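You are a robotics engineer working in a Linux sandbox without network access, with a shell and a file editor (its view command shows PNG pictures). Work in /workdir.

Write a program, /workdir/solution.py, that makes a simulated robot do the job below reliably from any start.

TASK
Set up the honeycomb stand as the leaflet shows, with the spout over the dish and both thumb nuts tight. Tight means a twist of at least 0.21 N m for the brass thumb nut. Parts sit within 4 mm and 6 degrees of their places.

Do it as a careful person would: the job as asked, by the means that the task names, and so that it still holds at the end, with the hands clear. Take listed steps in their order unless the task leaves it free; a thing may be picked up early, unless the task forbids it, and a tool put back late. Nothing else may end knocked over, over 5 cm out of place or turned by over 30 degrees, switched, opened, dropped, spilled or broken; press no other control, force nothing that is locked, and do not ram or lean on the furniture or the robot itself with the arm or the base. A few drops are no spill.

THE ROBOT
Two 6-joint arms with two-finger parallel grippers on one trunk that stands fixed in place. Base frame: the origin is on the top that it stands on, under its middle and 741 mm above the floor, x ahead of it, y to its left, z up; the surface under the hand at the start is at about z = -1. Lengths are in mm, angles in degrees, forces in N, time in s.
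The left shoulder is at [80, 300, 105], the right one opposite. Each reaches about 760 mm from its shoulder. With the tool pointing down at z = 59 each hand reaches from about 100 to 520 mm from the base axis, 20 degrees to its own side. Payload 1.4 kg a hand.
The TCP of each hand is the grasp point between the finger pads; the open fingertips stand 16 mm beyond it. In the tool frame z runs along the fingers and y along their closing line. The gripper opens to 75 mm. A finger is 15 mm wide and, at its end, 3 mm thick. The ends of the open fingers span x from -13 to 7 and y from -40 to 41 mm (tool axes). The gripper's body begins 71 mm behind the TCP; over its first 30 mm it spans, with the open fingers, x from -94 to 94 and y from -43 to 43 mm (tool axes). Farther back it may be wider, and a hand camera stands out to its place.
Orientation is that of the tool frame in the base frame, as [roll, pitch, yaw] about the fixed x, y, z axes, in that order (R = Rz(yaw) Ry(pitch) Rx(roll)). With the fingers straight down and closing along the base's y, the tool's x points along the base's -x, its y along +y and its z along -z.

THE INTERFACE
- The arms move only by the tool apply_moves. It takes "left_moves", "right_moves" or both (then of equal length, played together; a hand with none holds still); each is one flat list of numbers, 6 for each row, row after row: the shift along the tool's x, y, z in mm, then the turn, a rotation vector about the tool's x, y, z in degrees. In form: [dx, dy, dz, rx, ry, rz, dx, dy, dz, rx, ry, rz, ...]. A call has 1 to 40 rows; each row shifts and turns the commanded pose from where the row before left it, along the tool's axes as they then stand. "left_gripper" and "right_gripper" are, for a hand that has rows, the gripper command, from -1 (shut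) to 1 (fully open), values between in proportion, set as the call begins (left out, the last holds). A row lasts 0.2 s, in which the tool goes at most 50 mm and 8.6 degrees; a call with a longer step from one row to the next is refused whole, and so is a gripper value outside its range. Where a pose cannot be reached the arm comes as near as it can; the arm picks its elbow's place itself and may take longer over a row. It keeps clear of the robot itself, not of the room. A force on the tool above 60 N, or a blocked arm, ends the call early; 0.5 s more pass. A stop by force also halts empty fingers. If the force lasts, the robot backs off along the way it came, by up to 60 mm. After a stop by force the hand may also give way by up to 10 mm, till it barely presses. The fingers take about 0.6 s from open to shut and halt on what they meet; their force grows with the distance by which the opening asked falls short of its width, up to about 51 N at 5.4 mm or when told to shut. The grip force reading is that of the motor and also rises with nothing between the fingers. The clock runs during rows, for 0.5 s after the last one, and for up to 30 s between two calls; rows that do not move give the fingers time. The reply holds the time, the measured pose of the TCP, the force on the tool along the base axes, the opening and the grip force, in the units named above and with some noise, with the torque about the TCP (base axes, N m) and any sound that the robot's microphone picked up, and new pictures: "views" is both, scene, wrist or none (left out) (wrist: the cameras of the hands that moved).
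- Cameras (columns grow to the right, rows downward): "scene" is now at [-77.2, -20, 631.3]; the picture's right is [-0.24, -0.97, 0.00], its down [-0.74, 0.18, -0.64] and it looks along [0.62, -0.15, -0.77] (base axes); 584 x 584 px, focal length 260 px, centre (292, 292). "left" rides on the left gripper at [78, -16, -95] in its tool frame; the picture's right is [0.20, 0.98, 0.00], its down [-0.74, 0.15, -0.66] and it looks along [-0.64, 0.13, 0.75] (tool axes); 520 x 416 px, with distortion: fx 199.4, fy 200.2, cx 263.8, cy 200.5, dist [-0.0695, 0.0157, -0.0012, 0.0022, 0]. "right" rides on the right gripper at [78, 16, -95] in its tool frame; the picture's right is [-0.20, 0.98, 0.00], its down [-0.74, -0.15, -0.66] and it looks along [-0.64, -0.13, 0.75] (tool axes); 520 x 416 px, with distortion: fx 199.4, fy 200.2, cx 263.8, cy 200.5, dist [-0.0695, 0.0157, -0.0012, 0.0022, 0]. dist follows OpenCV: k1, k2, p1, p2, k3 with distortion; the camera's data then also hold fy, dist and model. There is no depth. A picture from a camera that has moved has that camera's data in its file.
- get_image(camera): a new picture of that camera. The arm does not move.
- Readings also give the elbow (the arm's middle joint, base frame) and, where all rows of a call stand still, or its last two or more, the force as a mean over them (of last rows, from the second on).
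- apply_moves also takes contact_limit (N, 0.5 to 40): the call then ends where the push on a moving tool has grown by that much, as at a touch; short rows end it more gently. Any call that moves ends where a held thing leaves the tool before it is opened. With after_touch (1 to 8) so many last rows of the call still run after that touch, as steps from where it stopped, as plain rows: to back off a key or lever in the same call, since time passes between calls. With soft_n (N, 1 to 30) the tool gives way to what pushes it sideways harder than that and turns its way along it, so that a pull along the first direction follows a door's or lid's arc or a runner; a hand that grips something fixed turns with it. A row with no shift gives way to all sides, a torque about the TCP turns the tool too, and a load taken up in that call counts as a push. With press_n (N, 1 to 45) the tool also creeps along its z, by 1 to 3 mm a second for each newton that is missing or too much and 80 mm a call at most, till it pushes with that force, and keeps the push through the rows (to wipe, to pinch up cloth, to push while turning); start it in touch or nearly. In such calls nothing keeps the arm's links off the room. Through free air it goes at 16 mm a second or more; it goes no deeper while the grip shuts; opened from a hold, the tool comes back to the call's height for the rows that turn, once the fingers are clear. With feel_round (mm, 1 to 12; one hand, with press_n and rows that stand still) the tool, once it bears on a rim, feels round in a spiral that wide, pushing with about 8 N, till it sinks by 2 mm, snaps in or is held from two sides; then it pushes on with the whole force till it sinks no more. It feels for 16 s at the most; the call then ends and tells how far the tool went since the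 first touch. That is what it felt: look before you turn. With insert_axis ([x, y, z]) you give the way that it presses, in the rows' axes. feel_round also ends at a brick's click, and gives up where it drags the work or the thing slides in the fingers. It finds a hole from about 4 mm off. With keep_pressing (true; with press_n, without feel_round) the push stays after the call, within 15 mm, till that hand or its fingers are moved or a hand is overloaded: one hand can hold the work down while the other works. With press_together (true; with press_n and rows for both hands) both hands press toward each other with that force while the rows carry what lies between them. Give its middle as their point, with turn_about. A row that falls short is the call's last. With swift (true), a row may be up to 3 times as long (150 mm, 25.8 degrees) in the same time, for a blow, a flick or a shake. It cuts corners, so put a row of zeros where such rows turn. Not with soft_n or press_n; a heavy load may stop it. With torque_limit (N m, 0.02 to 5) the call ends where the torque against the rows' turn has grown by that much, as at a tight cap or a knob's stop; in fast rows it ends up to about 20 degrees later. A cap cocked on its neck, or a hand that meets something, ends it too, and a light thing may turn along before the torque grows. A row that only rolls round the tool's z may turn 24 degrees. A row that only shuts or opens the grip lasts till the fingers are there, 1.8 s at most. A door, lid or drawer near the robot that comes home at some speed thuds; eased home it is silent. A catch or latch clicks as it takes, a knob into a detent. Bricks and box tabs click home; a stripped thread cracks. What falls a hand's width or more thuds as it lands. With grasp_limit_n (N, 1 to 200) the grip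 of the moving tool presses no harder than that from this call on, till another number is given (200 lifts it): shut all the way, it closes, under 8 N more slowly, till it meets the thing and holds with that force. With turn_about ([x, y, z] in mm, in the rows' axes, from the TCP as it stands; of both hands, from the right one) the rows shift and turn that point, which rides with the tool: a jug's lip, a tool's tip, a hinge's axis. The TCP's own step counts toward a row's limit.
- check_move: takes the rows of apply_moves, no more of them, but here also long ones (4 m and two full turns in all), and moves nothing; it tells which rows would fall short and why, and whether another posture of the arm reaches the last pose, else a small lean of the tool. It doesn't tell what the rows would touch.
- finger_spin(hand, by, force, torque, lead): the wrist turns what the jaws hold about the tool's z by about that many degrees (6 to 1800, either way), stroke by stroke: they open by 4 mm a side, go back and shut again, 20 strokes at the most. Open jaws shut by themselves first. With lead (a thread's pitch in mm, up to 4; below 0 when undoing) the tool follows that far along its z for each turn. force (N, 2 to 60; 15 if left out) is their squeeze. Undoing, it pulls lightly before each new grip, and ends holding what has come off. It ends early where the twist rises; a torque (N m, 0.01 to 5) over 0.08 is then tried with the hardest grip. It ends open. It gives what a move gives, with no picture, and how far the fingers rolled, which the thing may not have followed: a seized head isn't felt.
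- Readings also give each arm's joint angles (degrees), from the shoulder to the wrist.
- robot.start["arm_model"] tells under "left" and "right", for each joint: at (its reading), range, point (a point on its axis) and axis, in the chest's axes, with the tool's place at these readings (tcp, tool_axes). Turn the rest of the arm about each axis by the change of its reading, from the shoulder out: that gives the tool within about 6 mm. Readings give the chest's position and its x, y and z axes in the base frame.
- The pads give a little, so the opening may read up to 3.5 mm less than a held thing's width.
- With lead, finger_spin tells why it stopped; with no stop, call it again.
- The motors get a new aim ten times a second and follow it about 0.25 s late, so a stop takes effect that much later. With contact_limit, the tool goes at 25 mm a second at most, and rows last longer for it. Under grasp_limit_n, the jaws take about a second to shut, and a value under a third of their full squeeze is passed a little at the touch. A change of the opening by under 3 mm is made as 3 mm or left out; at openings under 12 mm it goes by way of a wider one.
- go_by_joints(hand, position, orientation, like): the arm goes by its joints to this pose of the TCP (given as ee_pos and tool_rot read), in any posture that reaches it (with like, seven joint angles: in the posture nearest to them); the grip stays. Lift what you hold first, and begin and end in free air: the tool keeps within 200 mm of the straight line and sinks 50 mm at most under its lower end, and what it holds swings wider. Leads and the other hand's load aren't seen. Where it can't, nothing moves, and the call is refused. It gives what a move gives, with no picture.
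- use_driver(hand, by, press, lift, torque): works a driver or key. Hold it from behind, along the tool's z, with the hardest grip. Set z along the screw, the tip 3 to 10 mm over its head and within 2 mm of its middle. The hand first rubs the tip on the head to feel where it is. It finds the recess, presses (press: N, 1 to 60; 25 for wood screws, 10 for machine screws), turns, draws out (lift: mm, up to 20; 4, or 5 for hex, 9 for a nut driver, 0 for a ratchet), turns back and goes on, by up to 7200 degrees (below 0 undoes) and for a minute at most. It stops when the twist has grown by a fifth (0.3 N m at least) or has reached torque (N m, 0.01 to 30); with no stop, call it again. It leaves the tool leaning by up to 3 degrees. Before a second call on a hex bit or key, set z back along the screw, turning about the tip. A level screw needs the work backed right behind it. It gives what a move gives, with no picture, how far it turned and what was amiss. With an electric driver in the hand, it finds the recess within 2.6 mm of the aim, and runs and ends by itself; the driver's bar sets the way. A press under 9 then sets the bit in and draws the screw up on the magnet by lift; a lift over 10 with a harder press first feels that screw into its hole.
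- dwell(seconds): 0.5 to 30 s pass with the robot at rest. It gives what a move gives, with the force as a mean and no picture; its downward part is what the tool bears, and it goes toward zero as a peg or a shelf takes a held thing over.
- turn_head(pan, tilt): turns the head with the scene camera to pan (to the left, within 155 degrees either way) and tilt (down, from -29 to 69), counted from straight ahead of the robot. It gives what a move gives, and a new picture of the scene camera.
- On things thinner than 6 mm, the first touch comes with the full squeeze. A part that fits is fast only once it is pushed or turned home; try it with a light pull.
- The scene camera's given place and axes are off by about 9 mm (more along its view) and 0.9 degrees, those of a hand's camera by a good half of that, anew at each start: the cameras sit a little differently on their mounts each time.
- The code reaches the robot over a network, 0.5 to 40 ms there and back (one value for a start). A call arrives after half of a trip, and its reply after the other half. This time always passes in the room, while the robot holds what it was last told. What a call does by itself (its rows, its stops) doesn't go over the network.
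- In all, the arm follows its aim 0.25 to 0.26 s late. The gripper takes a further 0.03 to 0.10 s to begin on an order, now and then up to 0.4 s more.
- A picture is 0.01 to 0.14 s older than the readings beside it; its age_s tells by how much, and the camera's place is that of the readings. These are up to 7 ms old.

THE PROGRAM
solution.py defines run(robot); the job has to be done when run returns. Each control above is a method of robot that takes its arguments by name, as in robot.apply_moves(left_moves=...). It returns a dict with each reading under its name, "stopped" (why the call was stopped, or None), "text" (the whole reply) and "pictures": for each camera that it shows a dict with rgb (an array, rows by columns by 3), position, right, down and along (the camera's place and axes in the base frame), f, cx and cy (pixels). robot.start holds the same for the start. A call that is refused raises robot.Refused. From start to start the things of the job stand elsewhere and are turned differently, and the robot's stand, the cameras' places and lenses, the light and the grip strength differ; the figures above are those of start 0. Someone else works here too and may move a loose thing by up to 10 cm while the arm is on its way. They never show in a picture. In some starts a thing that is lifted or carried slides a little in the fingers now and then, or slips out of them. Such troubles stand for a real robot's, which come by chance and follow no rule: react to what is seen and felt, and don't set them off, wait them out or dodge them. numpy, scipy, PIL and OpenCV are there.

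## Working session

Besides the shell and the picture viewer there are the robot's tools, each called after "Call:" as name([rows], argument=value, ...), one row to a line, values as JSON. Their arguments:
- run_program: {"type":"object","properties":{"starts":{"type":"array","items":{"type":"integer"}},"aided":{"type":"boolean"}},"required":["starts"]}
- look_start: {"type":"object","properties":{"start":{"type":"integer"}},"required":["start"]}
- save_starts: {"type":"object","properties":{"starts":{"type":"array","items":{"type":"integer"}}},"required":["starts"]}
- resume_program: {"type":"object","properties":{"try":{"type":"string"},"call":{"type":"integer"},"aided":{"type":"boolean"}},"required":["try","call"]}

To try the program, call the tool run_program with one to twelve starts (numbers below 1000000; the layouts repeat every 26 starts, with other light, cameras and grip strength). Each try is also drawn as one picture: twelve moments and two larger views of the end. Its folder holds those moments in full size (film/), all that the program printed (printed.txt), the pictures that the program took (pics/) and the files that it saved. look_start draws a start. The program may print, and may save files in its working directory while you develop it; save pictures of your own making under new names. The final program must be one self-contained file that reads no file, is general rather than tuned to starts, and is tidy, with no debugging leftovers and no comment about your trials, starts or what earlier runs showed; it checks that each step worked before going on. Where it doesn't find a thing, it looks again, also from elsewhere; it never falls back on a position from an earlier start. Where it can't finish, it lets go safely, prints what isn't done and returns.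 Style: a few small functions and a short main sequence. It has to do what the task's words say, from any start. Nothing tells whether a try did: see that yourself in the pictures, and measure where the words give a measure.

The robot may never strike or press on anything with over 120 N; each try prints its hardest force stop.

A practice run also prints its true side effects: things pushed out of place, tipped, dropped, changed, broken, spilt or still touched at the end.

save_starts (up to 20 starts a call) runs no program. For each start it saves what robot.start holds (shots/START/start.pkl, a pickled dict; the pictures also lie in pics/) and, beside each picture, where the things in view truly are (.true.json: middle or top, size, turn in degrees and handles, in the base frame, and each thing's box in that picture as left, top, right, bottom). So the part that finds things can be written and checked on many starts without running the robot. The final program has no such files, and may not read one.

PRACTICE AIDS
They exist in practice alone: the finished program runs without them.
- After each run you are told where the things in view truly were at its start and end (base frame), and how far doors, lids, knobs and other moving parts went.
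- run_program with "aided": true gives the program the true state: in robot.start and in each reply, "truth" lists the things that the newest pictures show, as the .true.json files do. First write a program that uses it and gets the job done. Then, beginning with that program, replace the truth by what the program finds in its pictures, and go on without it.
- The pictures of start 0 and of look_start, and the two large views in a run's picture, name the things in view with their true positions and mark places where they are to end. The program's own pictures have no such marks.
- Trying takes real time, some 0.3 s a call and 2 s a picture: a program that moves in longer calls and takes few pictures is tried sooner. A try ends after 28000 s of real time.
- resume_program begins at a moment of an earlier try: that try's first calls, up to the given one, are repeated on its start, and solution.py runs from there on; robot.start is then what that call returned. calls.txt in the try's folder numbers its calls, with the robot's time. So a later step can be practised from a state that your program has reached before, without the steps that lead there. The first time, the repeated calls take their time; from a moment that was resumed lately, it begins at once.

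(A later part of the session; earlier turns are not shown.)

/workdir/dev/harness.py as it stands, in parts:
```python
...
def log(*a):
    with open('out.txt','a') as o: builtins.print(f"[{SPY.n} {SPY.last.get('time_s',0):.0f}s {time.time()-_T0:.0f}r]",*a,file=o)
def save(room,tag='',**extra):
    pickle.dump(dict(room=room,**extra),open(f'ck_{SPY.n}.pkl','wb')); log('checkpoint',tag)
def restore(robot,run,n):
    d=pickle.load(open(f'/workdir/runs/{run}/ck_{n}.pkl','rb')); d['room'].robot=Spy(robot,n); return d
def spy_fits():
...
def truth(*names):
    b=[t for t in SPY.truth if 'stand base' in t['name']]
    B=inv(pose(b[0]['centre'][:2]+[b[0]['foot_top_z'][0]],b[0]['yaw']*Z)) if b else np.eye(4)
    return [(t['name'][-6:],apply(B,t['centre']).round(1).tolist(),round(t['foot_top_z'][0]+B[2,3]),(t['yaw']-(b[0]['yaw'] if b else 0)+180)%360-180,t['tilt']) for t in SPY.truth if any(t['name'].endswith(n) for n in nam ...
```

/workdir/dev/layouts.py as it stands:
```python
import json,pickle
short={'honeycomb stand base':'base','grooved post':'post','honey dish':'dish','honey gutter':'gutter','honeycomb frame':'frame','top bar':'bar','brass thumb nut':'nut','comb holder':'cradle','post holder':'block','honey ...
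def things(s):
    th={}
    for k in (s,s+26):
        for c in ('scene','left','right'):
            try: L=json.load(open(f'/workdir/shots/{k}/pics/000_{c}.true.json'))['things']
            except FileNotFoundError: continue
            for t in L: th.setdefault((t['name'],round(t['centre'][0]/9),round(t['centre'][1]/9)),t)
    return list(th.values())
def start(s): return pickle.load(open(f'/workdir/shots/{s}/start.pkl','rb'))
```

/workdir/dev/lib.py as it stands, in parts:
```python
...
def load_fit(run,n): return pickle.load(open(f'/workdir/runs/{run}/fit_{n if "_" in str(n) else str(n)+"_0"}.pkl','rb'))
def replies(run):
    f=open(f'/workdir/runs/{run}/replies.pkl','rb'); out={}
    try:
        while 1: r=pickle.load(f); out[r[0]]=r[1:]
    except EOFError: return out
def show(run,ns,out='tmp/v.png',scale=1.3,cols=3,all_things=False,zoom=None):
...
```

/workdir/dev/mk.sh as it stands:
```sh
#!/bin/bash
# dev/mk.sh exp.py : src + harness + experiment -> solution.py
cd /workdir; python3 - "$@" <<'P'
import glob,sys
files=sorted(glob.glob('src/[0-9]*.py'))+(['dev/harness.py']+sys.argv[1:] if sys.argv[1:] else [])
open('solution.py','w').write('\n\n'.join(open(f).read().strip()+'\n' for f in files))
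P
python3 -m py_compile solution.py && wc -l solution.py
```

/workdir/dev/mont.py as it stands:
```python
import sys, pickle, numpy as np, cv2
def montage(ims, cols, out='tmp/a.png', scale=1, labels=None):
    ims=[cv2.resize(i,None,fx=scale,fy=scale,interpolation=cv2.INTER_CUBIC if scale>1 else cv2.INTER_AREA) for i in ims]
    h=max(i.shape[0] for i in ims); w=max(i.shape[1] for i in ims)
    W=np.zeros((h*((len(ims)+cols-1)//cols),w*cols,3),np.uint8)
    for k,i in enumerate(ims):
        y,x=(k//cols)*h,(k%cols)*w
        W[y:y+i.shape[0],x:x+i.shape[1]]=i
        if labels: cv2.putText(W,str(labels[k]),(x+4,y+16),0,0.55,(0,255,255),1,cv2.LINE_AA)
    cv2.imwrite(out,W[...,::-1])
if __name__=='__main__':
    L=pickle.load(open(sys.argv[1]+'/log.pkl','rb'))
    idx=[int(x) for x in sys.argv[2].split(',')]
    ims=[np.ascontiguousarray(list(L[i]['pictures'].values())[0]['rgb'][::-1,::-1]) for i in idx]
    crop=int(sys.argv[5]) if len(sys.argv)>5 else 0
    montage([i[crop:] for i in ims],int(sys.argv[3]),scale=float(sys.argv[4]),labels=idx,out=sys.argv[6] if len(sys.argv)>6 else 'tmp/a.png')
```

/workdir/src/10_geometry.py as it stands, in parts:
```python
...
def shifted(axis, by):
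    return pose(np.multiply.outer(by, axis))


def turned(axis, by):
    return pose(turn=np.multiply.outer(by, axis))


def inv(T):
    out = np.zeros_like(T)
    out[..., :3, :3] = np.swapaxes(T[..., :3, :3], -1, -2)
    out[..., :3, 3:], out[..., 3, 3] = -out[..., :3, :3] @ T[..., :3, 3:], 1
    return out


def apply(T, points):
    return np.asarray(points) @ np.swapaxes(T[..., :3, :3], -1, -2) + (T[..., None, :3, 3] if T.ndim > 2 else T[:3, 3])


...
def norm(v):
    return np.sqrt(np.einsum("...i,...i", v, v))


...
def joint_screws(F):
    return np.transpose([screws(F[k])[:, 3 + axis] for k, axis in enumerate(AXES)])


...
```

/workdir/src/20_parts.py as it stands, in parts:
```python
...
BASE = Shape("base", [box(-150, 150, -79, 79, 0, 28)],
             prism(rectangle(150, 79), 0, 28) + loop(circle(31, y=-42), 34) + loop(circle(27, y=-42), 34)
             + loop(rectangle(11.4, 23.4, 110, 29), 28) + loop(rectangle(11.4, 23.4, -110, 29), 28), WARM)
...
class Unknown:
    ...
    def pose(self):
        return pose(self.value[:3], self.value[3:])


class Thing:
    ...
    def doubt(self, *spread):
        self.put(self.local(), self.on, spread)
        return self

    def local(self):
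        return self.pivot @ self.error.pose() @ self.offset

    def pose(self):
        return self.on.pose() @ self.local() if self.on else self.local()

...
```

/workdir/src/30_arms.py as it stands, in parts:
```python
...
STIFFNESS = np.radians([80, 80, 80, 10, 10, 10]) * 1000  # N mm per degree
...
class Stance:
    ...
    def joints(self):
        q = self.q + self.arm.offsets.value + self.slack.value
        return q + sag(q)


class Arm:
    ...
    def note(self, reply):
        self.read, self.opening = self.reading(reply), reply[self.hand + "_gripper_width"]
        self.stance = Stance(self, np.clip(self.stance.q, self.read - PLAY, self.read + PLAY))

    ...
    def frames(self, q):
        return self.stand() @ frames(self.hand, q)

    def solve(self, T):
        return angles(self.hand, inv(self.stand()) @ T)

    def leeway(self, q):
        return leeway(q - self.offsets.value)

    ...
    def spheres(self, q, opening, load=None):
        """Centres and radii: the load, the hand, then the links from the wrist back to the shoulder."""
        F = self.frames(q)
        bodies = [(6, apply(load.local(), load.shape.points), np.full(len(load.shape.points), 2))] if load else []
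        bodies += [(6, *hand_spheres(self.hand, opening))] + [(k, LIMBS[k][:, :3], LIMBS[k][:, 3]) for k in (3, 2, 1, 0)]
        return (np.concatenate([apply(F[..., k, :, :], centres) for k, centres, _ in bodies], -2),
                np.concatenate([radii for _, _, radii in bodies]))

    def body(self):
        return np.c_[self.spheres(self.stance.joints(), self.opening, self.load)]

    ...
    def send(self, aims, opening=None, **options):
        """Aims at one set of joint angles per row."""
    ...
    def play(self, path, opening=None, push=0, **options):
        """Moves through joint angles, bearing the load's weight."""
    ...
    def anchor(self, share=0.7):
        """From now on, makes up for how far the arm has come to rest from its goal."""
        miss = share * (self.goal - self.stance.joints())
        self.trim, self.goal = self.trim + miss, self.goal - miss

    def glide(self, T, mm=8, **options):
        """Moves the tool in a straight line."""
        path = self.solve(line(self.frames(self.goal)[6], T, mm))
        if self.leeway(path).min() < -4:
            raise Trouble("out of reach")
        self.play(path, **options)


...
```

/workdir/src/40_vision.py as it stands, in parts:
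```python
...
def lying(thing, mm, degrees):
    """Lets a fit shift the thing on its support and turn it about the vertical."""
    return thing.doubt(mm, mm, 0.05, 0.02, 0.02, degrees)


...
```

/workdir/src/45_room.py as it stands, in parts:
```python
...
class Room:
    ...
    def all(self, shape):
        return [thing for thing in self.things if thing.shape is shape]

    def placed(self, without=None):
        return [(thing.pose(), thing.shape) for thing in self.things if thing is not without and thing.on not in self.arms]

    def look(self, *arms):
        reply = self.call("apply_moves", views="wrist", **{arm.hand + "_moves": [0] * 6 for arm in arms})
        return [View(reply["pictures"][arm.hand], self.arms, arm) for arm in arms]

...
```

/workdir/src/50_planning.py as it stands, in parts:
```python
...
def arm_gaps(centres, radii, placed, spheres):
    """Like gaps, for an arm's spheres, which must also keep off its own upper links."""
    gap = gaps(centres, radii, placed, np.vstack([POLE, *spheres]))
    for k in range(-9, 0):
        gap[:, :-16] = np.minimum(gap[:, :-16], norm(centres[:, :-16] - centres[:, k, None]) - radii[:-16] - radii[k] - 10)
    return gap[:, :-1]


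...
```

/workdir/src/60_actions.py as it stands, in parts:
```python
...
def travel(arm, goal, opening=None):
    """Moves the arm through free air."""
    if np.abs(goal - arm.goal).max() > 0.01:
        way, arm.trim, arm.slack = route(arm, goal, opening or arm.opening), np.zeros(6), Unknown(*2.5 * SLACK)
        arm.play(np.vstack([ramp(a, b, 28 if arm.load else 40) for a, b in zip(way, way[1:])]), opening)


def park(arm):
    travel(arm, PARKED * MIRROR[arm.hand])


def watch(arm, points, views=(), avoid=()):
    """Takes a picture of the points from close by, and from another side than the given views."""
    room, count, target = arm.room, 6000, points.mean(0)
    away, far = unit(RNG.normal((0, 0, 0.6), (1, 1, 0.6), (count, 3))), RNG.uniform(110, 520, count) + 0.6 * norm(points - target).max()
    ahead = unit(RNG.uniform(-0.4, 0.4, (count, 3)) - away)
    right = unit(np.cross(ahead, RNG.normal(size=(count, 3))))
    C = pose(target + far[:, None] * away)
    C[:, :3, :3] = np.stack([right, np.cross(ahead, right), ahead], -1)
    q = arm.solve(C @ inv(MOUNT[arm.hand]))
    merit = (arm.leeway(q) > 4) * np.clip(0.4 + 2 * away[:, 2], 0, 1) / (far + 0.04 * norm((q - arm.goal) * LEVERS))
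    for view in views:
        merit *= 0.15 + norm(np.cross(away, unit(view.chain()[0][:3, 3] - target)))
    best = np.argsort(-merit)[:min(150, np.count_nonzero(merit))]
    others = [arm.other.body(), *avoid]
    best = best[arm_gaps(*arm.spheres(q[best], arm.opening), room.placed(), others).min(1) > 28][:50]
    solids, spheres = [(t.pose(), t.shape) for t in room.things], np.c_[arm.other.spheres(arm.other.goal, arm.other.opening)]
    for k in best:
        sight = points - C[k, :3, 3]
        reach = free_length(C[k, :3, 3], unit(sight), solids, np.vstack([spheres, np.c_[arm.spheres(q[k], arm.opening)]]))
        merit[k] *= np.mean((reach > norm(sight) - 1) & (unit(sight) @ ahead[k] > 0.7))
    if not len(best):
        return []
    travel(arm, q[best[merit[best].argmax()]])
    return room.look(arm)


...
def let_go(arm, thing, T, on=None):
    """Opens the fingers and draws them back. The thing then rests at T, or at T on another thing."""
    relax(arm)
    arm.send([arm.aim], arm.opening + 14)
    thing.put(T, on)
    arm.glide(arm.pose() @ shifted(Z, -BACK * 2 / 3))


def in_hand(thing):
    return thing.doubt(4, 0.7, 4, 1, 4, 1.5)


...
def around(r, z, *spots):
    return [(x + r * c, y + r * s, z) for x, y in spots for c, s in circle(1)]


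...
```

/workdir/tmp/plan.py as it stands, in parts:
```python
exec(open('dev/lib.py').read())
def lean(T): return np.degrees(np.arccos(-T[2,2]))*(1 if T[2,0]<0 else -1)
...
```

```bash
cd /workdir; sed -E 's/array\(//g; s/\]\)/]/g; s/ +/ /g' runs/013_start5/out.txt | grep -v checkpoint | cut -c1-215; for s in 7 21 2 14; do echo == $s; sed -E 's/array\(//g; s/\]\)/]/g; s/ +/ /g' runs/013_start$s/out.txt | grep -v '^ [^F]' | tail -13 | cut -c1-215; done
```

```text
[58 206s 249r] take ([0.39], [144])
[65 214s 257r] held 56.3 ([0.25], [146]) [-0.09 -0.64 2.64 -0.77 4.86 -0.88] [ 2.32 1.93 -2.27]
[65 214s 258r] grasp right [ -0.57 -1.11 26.42 -163.31 -42.74 -35.97]
[72 239s 290r] hover ([0.28, 0.42], [323, 897]) [ 2.51 -0.25 -2.7 1.28 -5.68 1.45] [-1.83 -2.77 19.76 -1.05 6.23 -0.85] [('y dish', [2.2, -43.6, 61.0], 40, 3.0, 6)]
[75 242s 294r] settled 2 [ 0.17 -0.13 10.25 -0.22 -0.07 0.16] [('y dish', [1.5, -42.4, 52.0], 34, 4.0, 1)]
[76 244s 296r] down -7 [ 0.91 -0.71 2.9 0.28 -0.58 -0.23] [('y dish', [1.7, -41.4, 45.0], 27, 4.0, 1)]
[80 248s 302r] final ([0.28, 0.39], [246, 619]) [ 1. -0.07 2.01 -0.66 0.72 -0.02] [('y dish', [1.7, -41.4, 44.0], 27, 3.0, 0)]
[83 261s 313r] take ([0.63], [311])
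[90 268s 320r] held 21.0 ([0.52], [225]) [ 2.43 0.02 -0.9 1.44 0.61 1.08] [-0.95 0.13 -2.52]
[90 268s 320r] grasp left [ -0.04 -10.76 131.31 -98.85 95.87 46.83]
[92 277s 331r] hover ([0.51, 0.5 ], [220, 145]) [-1.21 0.02 0.25 0.28 0.37 0.24] [ 2.84 -3.8 29.34 -1. -0.38 -0.53] [('d post', [-174.2, 254.7, 105.0], 0, -85.0, 0), ('d post', [107.1, 32.7, 141.0], 36, -180.0, 0)]
[98 283s 338r] settled 5 [ 0.53 -0.43 22.85 -0.02 0.09 -0.08] [('d post', [-174.2, 254.7, 105.0], 0, -85.0, 0), ('d post', [108.8, 31.3, 135.0], 30, -180.0, 1)]
[99 285s 341r] down -7 [-0.33 1.32 2.7 0.87 0.47 -0.08] [('d post', [-174.2, 254.7, 105.0], 0, -85.0, 0), ('d post', [108.8, 31.3, 114.0], 9, -180.0, 2)]
[103 289s 346r] final ([0.46, 0.47], [302, 170]) [-0.26 0.37 1.91 -1.53 -0.37 0.76] [('d post', [-174.2, 254.7, 105.0], 0, -85.0, 0), ('d post', [110.3, 28.9, 114.0], 9, -179.0, 0)]
[105 296s 353r] take ([0.5], [220])
[112 304s 362r] held 21.2 ([0.5], [186]) [ 2.01 0.33 1.84 -1.66 0.06 -2.12] [-0.68 0.98 0.18]
[112 304s 362r] grasp left [ -0.35 12.66 132.7 106.79 101.83 -38.84]
[114 312s 371r] hover ([0.59, 0.43], [192, 170]) [ 3.58 -1.41 -1.42 0.31 0.16 0.75] [-0.11 6.43 30.63 0.35 -0.77 -0.5 ] [('d post', [-109.3, 33.4, 145.0], 40, -2.0, 2), ('d post', [110.3, 28.9, 114.0], 9, -179.0, 0)
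[118 315s 375r] settled 3 [ 0.52 -0.43 22.87 -0.02 0.15 0.22] [('d post', [-107.7, 26.9, 137.0], 32, -1.0, 2), ('d post', [110.3, 28.9, 114.0], 9, -179.0, 0)]
[119 318s 378r] down -7 [-0.79 -1.34 0.14 -0.31 0.53 0.36] [('d post', [-107.7, 26.9, 114.0], 9, -1.0, 2), ('d post', [110.3, 28.9, 114.0], 9, -179.0, 0)]
[123 321s 384r] final ([0.61, 0.42], [205, 221]) [-0.81 0.76 0.76 0.17 -0.13 -0.68] [('d post', [-110.2, 29.5, 114.0], 9, 0.0, 0), ('d post', [110.3, 28.9, 114.0], 9, -179.0, 0)]
[127 336s 396r] take ([0.35], [321])
[134 343s 403r] held 2.1 ([0.41], [229]) [-3.78 -2.18 8.63 -0.72 -1.41 2.83] [-2.48 -0.45 -8.88]
[134 343s 404r] grasp right [ 9.89 -39.57 27.35 -38.93 146.64 7.16]
[140 365s 430r] hover ([0.32, 0.37], [649, 486]) [ 2.57 1.42 -6.39 0.21 1.7 -3.01] [ -7.29 -3.29 154.52 -2.57 0.31 1.92] [('gutter', [-6.1, 4.5, 240.0], 225, 1.0, 3)]
[142 368s 433r] settled 1 [ -0.43 0.49 141.29 0.07 0.01 -0.14] [('gutter', [-0.1, 8.2, 223.0], 211, -1.0, 1)]
[143 370s 435r] down 117 [ -0.32 0.26 116.99 0.35 0.04 -0.09] [('gutter', [0.6, 7.0, 199.0], 187, -1.0, 1)]
[144 371s 437r] down 97 [ 0.18 0.06 94.93 0.35 0.05 -0.18] [('gutter', [0.6, 7.0, 177.0], 165, -1.0, 1)]
[145 373s 440r] down 76 [-0.07 0.48 75.2 0.44 -0.12 -0.1 ] [('gutter', [0.8, 8.0, 157.0], 145, -1.0, 0)]
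[146 375s 442r] down 55 [ 0.22 0.71 54.13 0.52 -0.09 -0.26] [('gutter', [0.8, 8.0, 136.0], 124, -1.0, 0)]
[147 376s 445r] down 34 [ 0.05 0.47 32.91 0.48 0.01 -0.25] [('gutter', [0.8, 8.0, 115.0], 103, -1.0, 0)]
[148 378s 448r] down 14 [-0.12 0.2 13.09 0.37 -0.16 -0.26] [('gutter', [0.8, 8.0, 95.0], 84, -1.0, 0)]
[149 380s 451r] down -7 [ 2.22 1.3 2.13 0.6 -1.38 -0.11] [('gutter', [2.0, 8.8, 86.0], 73, -1.0, 2)]
[153 384s 456r] final ([0.28, 0.34], [452, 347]) [ 1.15 0.37 -1.83 1.9 0.05 -0.07] [('gutter', [0.8, 8.0, 86.0], 73, -1.0, 2)]
[156 401s 468r] take ([0.58], [144])
[163 409s 476r] held 23.7 ([0.6], [61]) [-0.2 0.79 -0.07 0.38 -0.01 0.02] [-2.11 -1.07 -5.97]
[163 409s 476r] grasp right [ -0.11 -0.79 93.82 -0.19 140.01 0.45]
[169 430s 502r] hover ([0.5 , 0.24], [413, 303]) [ 3.03 -0.81 6.94 -0.4 0.82 0.73] [ -2.88 2.29 114.75 1.12 2.01 -0.3 ] [(' frame', [-1.3, 30.1, 261.0], 208, -180.0, 2)]
[174 434s 507r] settled 4 [ 0.23 0.21 119.92 -0.03 0. 0.16] [(' frame', [-0.3, 29.8, 266.0], 216, -179.0, 0)]
[175 436s 509r] down 96 [ 0.72 -0.79 97.71 -0.03 0.21 -0.04] [(' frame', [0.5, 28.6, 244.0], 194, -180.0, 0)]
[176 438s 512r] down 75 [ 0.2 0. 76.6 0.19 0.32 -0.04] [(' frame', [-0.5, 28.9, 223.0], 173, -180.0, 0)]
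[177 440s 514r] down 55 [ 1.11 0.29 57.31 0.27 0.33 -0.03] [(' frame', [0.7, 29.6, 204.0], 154, -180.0, 0)]
[178 441s 517r] down 34 [ 1.2 -0.1 35.43 0.27 0.34 0.02] [(' frame', [0.7, 29.6, 182.0], 132, -180.0, 0)]
[179 443s 520r] down 14 [ 1.53 -0.47 15.47 0.27 0.44 -0.2 ] [(' frame', [0.7, 29.6, 162.0], 112, -180.0, 0)]
[180 445s 523r] down -7 [ 2.03 -0.09 1.23 0.42 -0.25 -0.05] [(' frame', [0.7, 29.6, 148.0], 97, -180.0, 1)]
[184 449s 528r] final ([0.38, 0.29], [211, 173]) [0.42 0.54 0.2 0.29 0.05 0.38] [(' frame', [0.7, 29.6, 147.0], 97, -180.0, 0)]
[187 464s 540r] take ([0.6], [111])
[194 472s 548r] held 35.1 ([0.6], [97]) [ 1.59 0.34 1.34 -0.15 0.37 0.13] [-2.27 -0.49 -9.19]
[194 472s 548r] grasp right [ 4.31 0.33 18.62 -173.54 -0.13 47.1 ]
[201 498s 580r] hover ([0.58, 0.37], [374, 342]) [ 0.19 -0.09 -0.38 0.18 0.31 0.17] [ 3.78 2.35 32.73 0.01 -0.08 -0.36] [('op bar', [-4.3, 25.6, 236.0], 230, 0.0, 0)]
[202 500s 582r] settled 0 [ 0.17 0.49 22.39 0.02 -0.29 -0.09] [('op bar', [-0.7, 27.9, 226.0], 219, 0.0, 0)]
[203 502s 585r] down -7 [ 0.29 0.05 2.49 -0.06 1. 0.08] [('op bar', [-1.7, 28.1, 206.0], 199, 0.0, 1)]
[207 506s 589r] final ([0.51, 0.43], [277, 266]) [-0.7 1.04 0.96 -0.19 0.12 0.23] [('op bar', [-0.7, 27.9, 205.0], 199, 0.0, 0)]
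[211 525s 604r] take ([0.36], [52])
[218 532s 612r] held 26.9 ([0.36], [54]) [ 0.4 0.24 -1.15 -0.05 -0.5 -0.01] [-2.61 0.29 -3.6 ]
[218 532s 613r] grasp right [ 1.94 3.6 17.86 141.18 78.59 -37.2 ]
== 7
[105 281s 339r] settled 0 [-0.27 -0.18 24.49 0.22 0.06 0.06] [('d post', [110.2, 32.7, 134.0], 29, -178.0, 1), ('d post', [-69.5, -152.1, 105.0], 0, -128.0, 0)]
[106 283s 343r] down -7 [-0.35 -9.77 21.24 -2.58 0.98 0.02] [('d post', [108.8, 36.6, 131.0], 25, -178.0, 3), ('d post', [-69.5, -152.1, 105.0], 0, -128.0, 0)]
[108 286s 348r] hover ([0.68, 0.64], [180, 141]) [ 0.25 -0.04 -0.04 -0.03 -0.11 0.06] [-0.46 0.12 27.97 -0.11 0.2 -0.35] [('d post', [110.3, 31.7, 137.0], 32, -178.0, 1), ('d post', [-69.5, -152.1, 105.0], 0, -128.0
[113 290s 353r] settled 4 [ 0.12 -0.09 22.57 0.2 0.06 0.05] [('d post', [110.2, 32.7, 132.0], 27, -178.0, 0), ('d post', [-69.5, -152.1, 105.0], 0, -128.0, 0)]
[114 292s 357r] down -7 [ 0.26 -10.41 21.38 -2.7 1.06 0.22] [('d post', [108.7, 37.6, 131.0], 25, -178.0, 3), ('d post', [-69.5, -152.1, 105.0], 0, -128.0, 0)]
[116 295s 362r] hover ([0.66, 0.61], [180, 141]) [ 0.06 -0.04 -0.04 0.01 -0.03 0.01] [ 3.89 -1.77 26.43 -0.15 -0.45 0.19] [('d post', [107.0, 34.4, 136.0], 31, -178.0, 1), ('d post', [-69.5, -152.1, 105.0], 0, -128.
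[122 299s 368r] settled 5 [ 2.57 -2.27 22.58 0.14 -0.15 0.21] [('d post', [107.9, 35.5, 132.0], 27, -178.0, 1), ('d post', [-69.5, -152.1, 105.0], 0, -128.0, 0)]
[123 301s 371r] down -7 [ -0.21 -12.29 21.7 -3.03 1.16 0.42] [('d post', [108.6, 38.6, 131.0], 26, -178.0, 3), ('d post', [-69.5, -152.1, 105.0], 0, -128.0, 0)]
[125 304s 375r] Traceback (most recent call last):
 File "solution.py", line 1288, in run
 File "solution.py", line 1222, in fit_in
<run_path>.Trouble: it does not go in

== 21
[88 251s 305r] settled 0 [-0.08 -0.57 12.77 0.02 0.16 0.01] [('y dish', [-2.5, -41.1, 55.0], 37, 61.0, 1)]
[89 252s 307r] down -7 [ 1.71 -0.76 3.67 -0.04 -0.52 -0.08] [('y dish', [-1.3, -40.3, 46.0], 29, 61.0, 0)]
[91 254s 310r] hover ([0.3 , 0.51], [251, 595]) [-0.09 -0.05 0.19 -0.08 0.24 0.6 ] [-0.58 0.78 14.98 0.34 0.38 -0.27] [('y dish', [-3.5, -41.0, 57.0], 39, 62.0, 1)]
[92 256s 312r] settled 0 [ 0.72 -0.86 13.71 -0.21 -0.16 0.07] [('y dish', [-1.5, -41.3, 56.0], 39, 62.0, 0)]
[93 257s 314r] down -7 [ 2.44 -0.66 3.71 -0.07 -0.75 0.04] [('y dish', [-0.3, -40.4, 47.0], 29, 62.0, 1)]
[95 259s 317r] hover ([0.31, 0.5 ], [251, 596]) [-0.03 -0.07 -0.16 0.06 -0.31 0.15] [ 0.31 -0.36 16.02 -0.05 -0.04 -0.11] [('y dish', [-1.5, -41.3, 58.0], 41, 62.0, 0)]
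[98 262s 320r] settled 2 [-0.53 -1.13 10.85 -0.05 0.05 0.04] [('y dish', [-1.6, -42.3, 53.0], 36, 62.0, 0)]
[99 263s 322r] down -7 [ 1.13 -0.43 3.34 0.38 -0.43 -0.17] [('y dish', [-1.5, -41.3, 46.0], 29, 62.0, 1)]
[101 266s 326r] Traceback (most recent call last):
 File "solution.py", line 1288, in run
 File "solution.py", line 1222, in fit_in
<run_path>.Trouble: it does not go in

== 2
[74 231s 285r] final ([0.35, 0.42], [145, 294]) [-1. -0.68 0.43 0.67 -0.61 -0.04] [('y dish', [-1.3, -41.0, 44.0], 27, -101.0, 0)]
[74 231s 285r] checkpoint dish
[76 238s 291r] take ([0.62], [156])
[82 245s 297r] TEXT right hand out of reach, approached as far as the arm can: row 2 (row 2: the arm would meet the other arm; short by 6.0 mm and 0.0 degrees)
[83 246s 299r] Traceback (most recent call last):
 File "solution.py", line 1286, in run
 File "solution.py", line 1144, in bring
 File "solution.py", line 1122, in take
 File "solution.py", line 449, in glide
 File "solution.py", line 437, in play
 File "solution.py", line 421, in send
<run_path>.Trouble: out of reach

== 14
[74 238s 291r] checkpoint dish
[78 261s 310r] take ([0.44], [274])
[81 264s 312r] TEXT right hand out of reach, approached as far as the arm can: row 1 (row 1: the arm would meet the other arm; short by 5.0 mm and 0.0 degrees)
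[82 265s 312r] Traceback (most recent call last):
 File "solution.py", line 1286, in run
 File "solution.py", line 1144, in bring
 File "solution.py", line 1116, in take
 File "solution.py", line 1083, in close_in
 File "solution.py", line 449, in glide
 File "solution.py", line 437, in play
 File "solution.py", line 421, in send
<run_path>.Trouble: out of reach
```

```bash
cd /workdir && cat > dev/o.sh <<'E'
#!/bin/bash
sed -E 's/array\(//g; s/\]\)/]/g; s/ +/ /g; s/\[ /[/g; s/np.float64//g' /workdir/runs/$1/out.txt | grep -v '^ [^F]' | grep -v '^$'
E
chmod +x dev/o.sh; dev/o.sh 013_start8 | sed -n '/^\[1[4-9][0-9] /,$p' | grep -v 'down [1-9]' | cut -c1-200
cat > tmp/a.py <<'E'
exec(open('dev/lib.py').read())
for run,n,f in (('013_start2',82,76),('013_start14',81,78)):
    R=replies(run); room=load_fit(run,f)[0]
    for a in room.arms: a.note(R[n][2])
    A,B=[a.body() for a in room.arms]; d=cdist(A[:,:3],B[:,:3])-A[:,3:]-B[:,3]; i,j=np.unravel_index(d.argmin(),d.shape)
    print([a.read.round() for a in room.arms],d.min(),i,j,A[i],B[j],room.arms[1].pose())
show('013_start7',[n[4:-4] for n in sorted(os.listdir('runs/013_start7')) if n.startswith('fit_10')][:1],scale=1.6)
E
python3 tmp/a.py
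```

```text
[140 349s 423r] take ([0.56], [210])
[147 356s 431r] held 45.7 ([0.69], [255]) [-0.29 -0.26 -0.76 -0.02 -0.23 0.13] [0.07 0.58 -1.69]
[151 379s 461r] take ([0.58], [455])
[160 387s 472r] held 21.8 ([0.48], [145]) [0.55 -0. 8.03 -2.25 0.52 0.19] [1.39 -1.59 1.56]
[162 398s 487r] grasp right [-0.32 -20.82 91.86 -74.68 76.93 62.6 ]
[162 398s 487r] checkpoint brought
[164 405s 498r] hover ([0.57, 0.42], [140, 125]) [-2.7 -0.21 0.98 -0.03 0.06 -0.19] [0.24 -10.85 31.73 -0.39 -0.1 2.75] [('d post', [109.6, 28.4, 113.0], 9, -180.0, 0), ('d post', [-110.5, 12.4, 144.0
[165 407s 500r] settled 0 [0.16 -0. 24.81 0.27 0.11 0.04] [('d post', [109.6, 28.4, 113.0], 9, -180.0, 0), ('d post', [-110.8, 22.6, 137.0], 31, 0.0, 2)]
[166 409s 504r] down -7 [1.29 3.23 2.09 1.15 -0.76 0.35] [('d post', [109.6, 28.4, 113.0], 9, -180.0, 0), ('d post', [-112.4, 24.9, 114.0], 9, 0.0, 3)]
[170 413s 509r] final ([0.57, 0.45], [168, 158]) [0.55 0.27 3.43 0.09 -0.09 0.83] [('d post', [109.6, 28.4, 113.0], 9, -180.0, 0), ('d post', [-110.7, 28.7, 113.0], 9, 0.0, 0)]
[170 413s 509r] checkpoint post
[173 425s 518r] take ([0.29], [378])
[180 432s 527r] held 2.2 ([0.34], [295]) [-3.07 1.05 7.18 0.42 -0.5 2.45] [-2.4 -3.44 -9.27]
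[180 432s 527r] grasp right [12.62 -41.92 26.42 -38.67 145.98 9.02]
[180 432s 527r] checkpoint brought
[187 464s 564r] hover ([0.34, 0.37], [791, 580]) [1.71 0.58 -5.23 -0.12 0.89 -2.77] [-9.89 -4.91 152.19 -1.75 0.73 2.69] [('gutter', [-9.8, 1.7, 237.0], 222, 3.0, 3)]
[191 468s 569r] settled 3 [0.44 -0.49 141.52 0.18 -0.13 -0.07] [('gutter', [0.9, 4.9, 226.0], 215, 0.0, 0)]
[198 480s 589r] down -7 [1.84 0.72 0.61 0.84 -0.54 -0.22] [('gutter', [1.2, 6.9, 86.0], 74, 0.0, 1)]
[202 484s 593r] final ([0.29, 0.35], [574, 336]) [2.05 0.95 -0.82 2.41 -0.24 -0.98] [('gutter', [0.2, 7.1, 85.0], 72, 0.0, 3)]
[202 484s 593r] checkpoint gutter
[206 503s 607r] take ([0.45], [165])
[213 510s 617r] held 23.8 ([0.41], [167]) [-0.4 -0.09 -1.94 -0.06 -0.52 0.39] [-3.15 -1.61 -5.73]
[223 528s 645r] put ([0.47], [194]) [1.22 -2.4 0. 0. 0. -0.58]
[227 548s 662r] take ([0.48], [178])
[234 555s 672r] held 23.8 ([0.47], [199]) [-0.35 0.36 0.22 0.43 0.63 -0.99] [-1.54 1.32 -3.21]
[234 555s 672r] grasp right [-20.37 -0.36 93.8 0.78 119.36 1.05]
[234 555s 672r] checkpoint brought
[242 589s 723r] hover ([0.43, 0.33], [499, 332]) [0.39 -0.48 -0.23 0.15 -0.07 0.24] [-5.07 -4.62 118.77 -0.5 1.68 -0.67] [(' frame', [-3.7, 25.0, 264.0], 210, -180.0, 2)]
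[248 594s 730r] settled 5 [-0.99 1.1 120.98 0.12 0.17 -0. ] [(' frame', [-0.7, 30.6, 266.0], 216, -180.0, 1)]
[254 604s 753r] down -7 [1.26 1.21 2.68 0.35 -0.55 -0.4 ] [(' frame', [0.3, 30.4, 148.0], 97, -180.0, 1)]
[258 608s 760r] final ([0.25, 0.27], [122, 160]) [-0.03 0.42 0.01 0.99 -0.33 0.23] [(' frame', [0.3, 30.4, 147.0], 97, -180.0, 0)]
[258 608s 760r] checkpoint comb frame
[262 627s 776r] take ([0.6], [215])
[269 635s 785r] held 35.3 ([0.6], [184]) [-0.74 0.26 3.98 0.59 -0.48 0.23] [-1.92 1.77 -5.12]
[269 635s 786r] grasp right [-66.38 0.31 20.46 173.06 0.11 47.15]
[269 635s 786r] checkpoint brought
[277 670s 828r] hover ([0.62, 0.36], [530, 276]) [1.35 -0.3 -0.66 -0.31 0.11 -0.22] [2.21 -3.3 34.78 0.49 -0.21 -0.8 ] [('op bar', [3.7, 26.8, 239.0], 233, 179.0, 0)]
[282 675s 833r] settled 4 [-0.14 -0.5 24.58 -0.13 -0.11 -0.1 ] [('op bar', [1.3, 30.2, 229.0], 223, -180.0, 1)]
[283 677s 837r] down -7 [0.57 -0.79 1.26 0.22 -0.4 -0.25] [('op bar', [1.3, 30.2, 206.0], 199, -180.0, 1)]
[287 681s 842r] final ([0.57, 0.34], [419, 195]) [0.21 -0.24 -0.1 1.29 -0.19 -0.58] [('op bar', [1.1, 29.3, 205.0], 199, 179.0, 0)]
[287 681s 842r] checkpoint top bar
[291 701s 859r] take ([0.44], [49])
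[298 708s 866r] held 26.5 ([0.38], [44]) [0.07 -0.05 -0.54 0.17 -0.59 -0.21] [0.6 3.23 -10.06]
[298 708s 868r] grasp left [-4.16 2.13 18.23 34.8 147.02 -8.79]
[298 708s 868r] checkpoint brought
[array([ 40., -20., -18.,  84.,   0.,   1.]), array([ 91.,  19., -19.,  60., -12.,  21.])] 56.589065106578005 96 84 [ -9.04 255.21 363.12  40.  ] [ 60.8  141.05 377.35  38.  ] [[ -0.38  -0.9    0.22  82.17]
 [ -0.78   0.44   0.44 121.22]
 [ -0.49  -0.01  -0.87 181.99]
 [  0.     0.     0.     1.  ]]
[array([ 40., -20., -19.,  82.,   3.,  -0.]), array([ 78.,  44.,  -3., -30.,   8.,   0.])] 3.132942357861964 97 7 [ 66.77 313.41 108.17  50.  ] [130.72 296.58 108.63  13.  ] [[ -0.02  -0.99   0.11 171.5 ]
 [ -0.17   0.11   0.98 347.86]
 [ -0.99  -0.    -0.17  94.15]
 [  0.     0.     0.     1.  ]]
```

View /workdir/tmp/v.png

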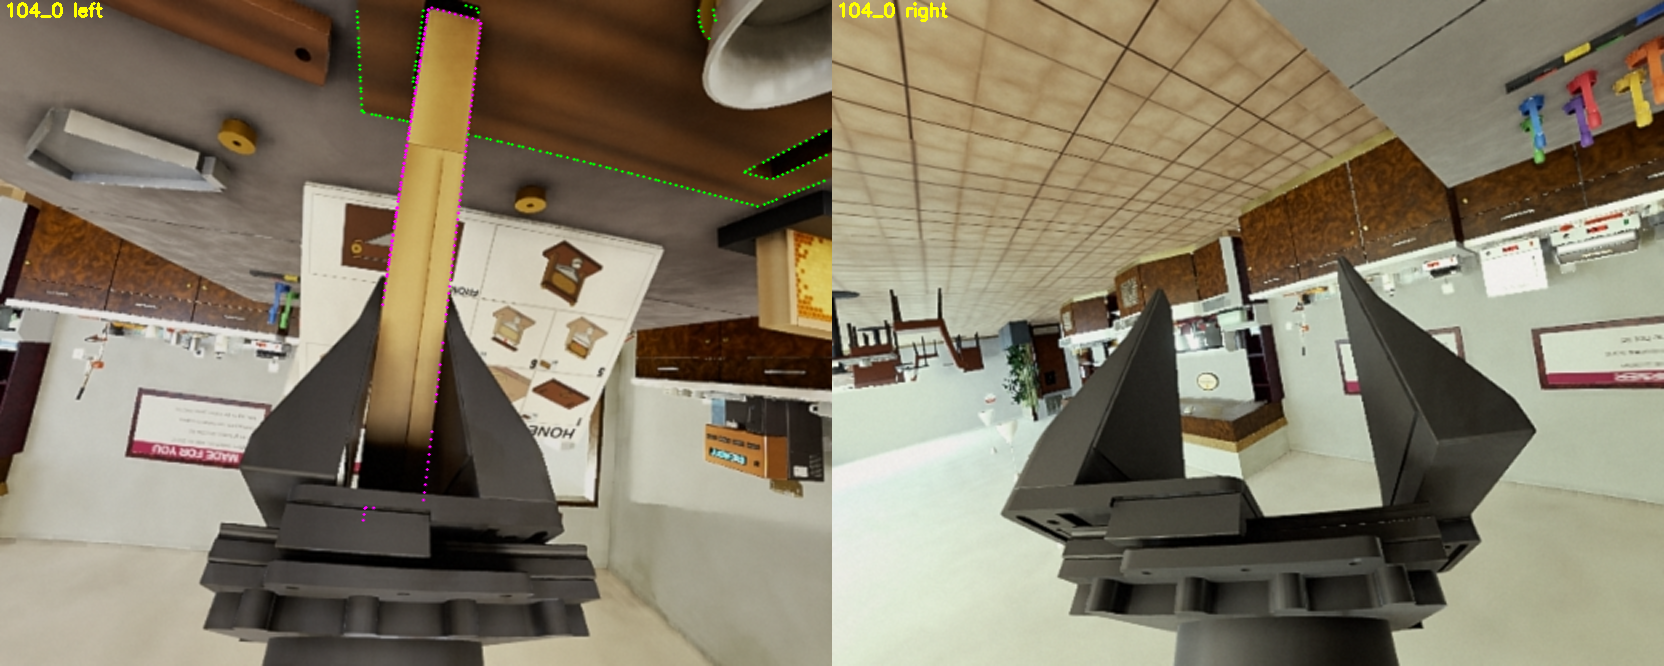

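View /workdir/runs/013_start5/film.png

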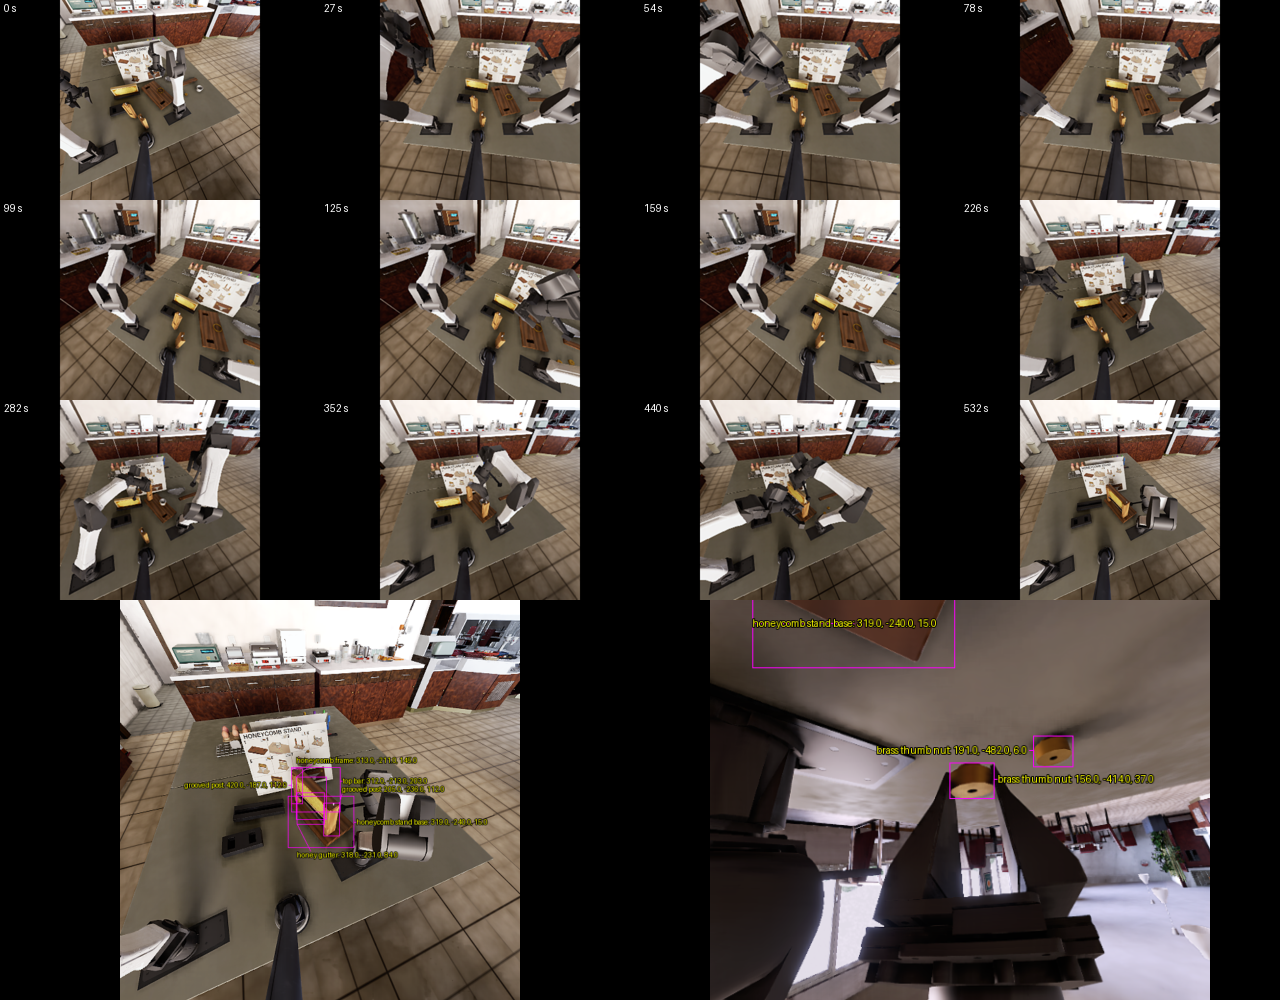

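```bash
cd /workdir && python3 - <<'E'
p='src/60_actions.py'; s=open(p).read()
s=s.replace('''    best = np.argsort(-merit)[:min(150, np.count_nonzero(merit))]
''','''    best = np.argsort(-merit)[:np.count_nonzero(merit)]
''').replace("arm.room, 6000, points","arm.room, 12000, points")
open(p,'w').write(s)
E
cat > tmp/e2.py <<'E'
def strokes(room,at,nut):
    th=np.arange(720,0,-5.); out=[]
    for arm in room.arms:
        for lean in range(-40,76,5):
            T=pose(at)@turned(Z,th)@turned(Y,180-lean)@shifted(Z,-9); q=arm.solve(T); c,r=arm.spheres(q,40)
            wanted=0.04*np.maximum(norm(c-at)-20,0)
            ok=(arm.leeway(q)>2)&((arm_gaps(c,r,room.placed(nut),[])-wanted[:,:-1]).min(1)>0)
            run=max(np.split(np.arange(len(ok)),np.flatnonzero(~ok)),key=len)[1:]
            if len(run): out.append((len(run)*5-5,arm.hand,lean,th[run]))
    return sorted(out,key=lambda o:-o[0])
def torque(arm,at):
    F=arm.frames(arm.stance.joints()); J=joint_screws(F)
    W=np.linalg.solve(np.degrees(J).T,STIFFNESS*(arm.aim-arm.read)); return W[:3],(W[3:]-np.cross(at,W[:3]))/1000
def run(robot):
    global print; print=log
    d=restore(robot,'013_start5',218); room,g,nut=d['room'],d['g'],d['thing']; spy_fits(); arm=nut.on; base=room.all(BASE)[0]
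    try:
        rest=[t for t in room.things if t.on is base]; stud=lambda: apply(base.pose(),(114,29,218))
        R0=g.T[:3,:3]
        def want(h,a=0): T=pose(stud()+h*Z,a*Z); T[:3,:3]=T[:3,:3]@R0; return T@inv(nut.local())
        def st(): r=SPY.last; return nut.pose()[:3,3]-stud(),[t for t in truth('nut') if t[2]>100],*torque(arm,stud()),r[arm.hand+'_wrist_torque'],arm.opening
        def refit(views): log('fit',room.refit(views,in_hand(nut) if nut.on is arm else nut.doubt(2,2,3,3,3,.1),lying(base,3,1),*[t.doubt(.3,.1) for t in rest]),*st())
        travel(arm,arm.solve(want(12))); views=room.look(arm)
        for _ in range(2): views+=watch(arm.other,stud()+np.array(around(5,0,(0,0))),views[1:],[np.c_[arm.spheres(arm.solve(want(0,-30)),40)]])
        refit(views)
        for h in (6,3,3,3): arm.anchor(); arm.glide(want(h),3); log(h,*st())
        refit(room.look(*room.arms))
        for h in (3,2,0): arm.anchor(); arm.glide(want(h),3); log(h,*st())
        for h in (-3,-6): arm.glide(want(h),2); log(h,*st())
        refit(room.look(*room.arms))
        for a in (-15,-30): arm.glide(want(-6,a),2); log(a,*st())
        refit(room.look(*room.arms))
        let_go(arm,nut,inv(base.pose())@nut.pose(),base); refit(room.look(*room.arms)); park(arm.other); save(room,'on',thing=nut)
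        S=strokes(room,stud()+8*Z,nut); log([s[:3] for s in S])
        _,hand,lean,th=S[0]
        if hand!=arm.hand: park(arm); arm=arm.other
        tool=lambda a,h: pose(stud()+h*Z)@turned(Z,a)@turned(Y,180-lean)@shifted(Z,-9)
        travel(arm,arm.solve(tool(th[0],8)@shifted(Z,-18)),42); refit(room.look(arm))
        for k in range(14):
            z=[t for t in truth('nut') if t[2]>100][0][2]-218+10
            for _ in range(2): arm.anchor(); arm.glide(tool(th[0],z),4)
            arm.send([arm.aim],0,grasp_limit_n=15); log('grip',*st()[1:])
            try: arm.play(arm.solve(tool(th,z-2)),torque_limit=0.3)
            except Trouble: log('stopped',*st()[1:])
            log('turn',*st()[1:]); arm.send([arm.aim],42)
            a=np.abs(arm.solve(tool(th,z))-arm.stance.joints()).sum(1).argmin(); arm.play(arm.solve(tool(th[:a+1][::-1],z)))
        arm.glide(tool(th[0],8)@shifted(Z,-18)); refit(room.look(arm)); save(room,'turned',thing=nut)
    except Exception: log(traceback.format_exc())
E
dev/mk.sh tmp/e2.py
```

```text
1325 solution.py
```

Call:
resume_program(try="013_start5", call=218, aided=true)

```text
start 5: the program ran to its end; ended at 806 s after 115 calls; force stops 0; side effects: none; picture: runs/014_start5/film.png
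truly, at the start (base frame, mm): honeycomb stand base middle [319.0, -240.0, 15.0], turned 13.0 degrees; grooved post middle [92.0, -31.0, 103.0], turned -72.0 degrees; grooved post middle [206.0, 24.0, 103.0], turned 140.0 degrees; honey dish middle [187.0, -638.0, 15.0], turned -50.0 degrees; honey gutter middle [422.0, -507.0, 9.0], turned -100.0 degrees; honeycomb frame middle [454.0, 8.0, 54.0], turned -102.0 degrees; top bar middle [318.0, -594.0, 4.0], turned -91.0 degrees; brass thumb nut middle [191.0, -482.0, 6.0], turned 127.0 degrees; post holder middle [316.0, 104.0, 12.0], turned -96.0 degrees; honeycomb stand leaflet middle [630.0, -222.0, 131.0], turned -96.0 degrees; comb holder middle [454.0, 8.0, 9.0], turned -102.0 degrees
truly, at the end (base frame, mm): honeycomb stand base middle [319.0, -240.0, 15.0], turned 13.0 degrees; grooved post middle [205.0, -236.0, 112.0], turned 13.0 degrees; grooved post middle [420.0, -187.0, 112.0], turned -167.0 degrees; honey gutter middle [317.0, -232.0, 84.0], turned 12.0 degrees; honeycomb frame middle [312.0, -213.0, 145.0], turned -167.0 degrees; top bar middle [314.0, -212.0, 203.0], turned 13.0 degrees; brass thumb nut middle [191.0, -482.0, 6.0], turned 127.0 degrees; brass thumb nut middle [424.0, -186.0, 218.0], turned -23.0 degrees; honeycomb stand leaflet middle [630.0, -222.0, 131.0], turned -96.0 degrees; comb holder middle [454.0, 8.0, 9.0], turned -102.0 degrees; post holder middle [316.0, 104.0, 12.0], turned -96.0 degrees
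```

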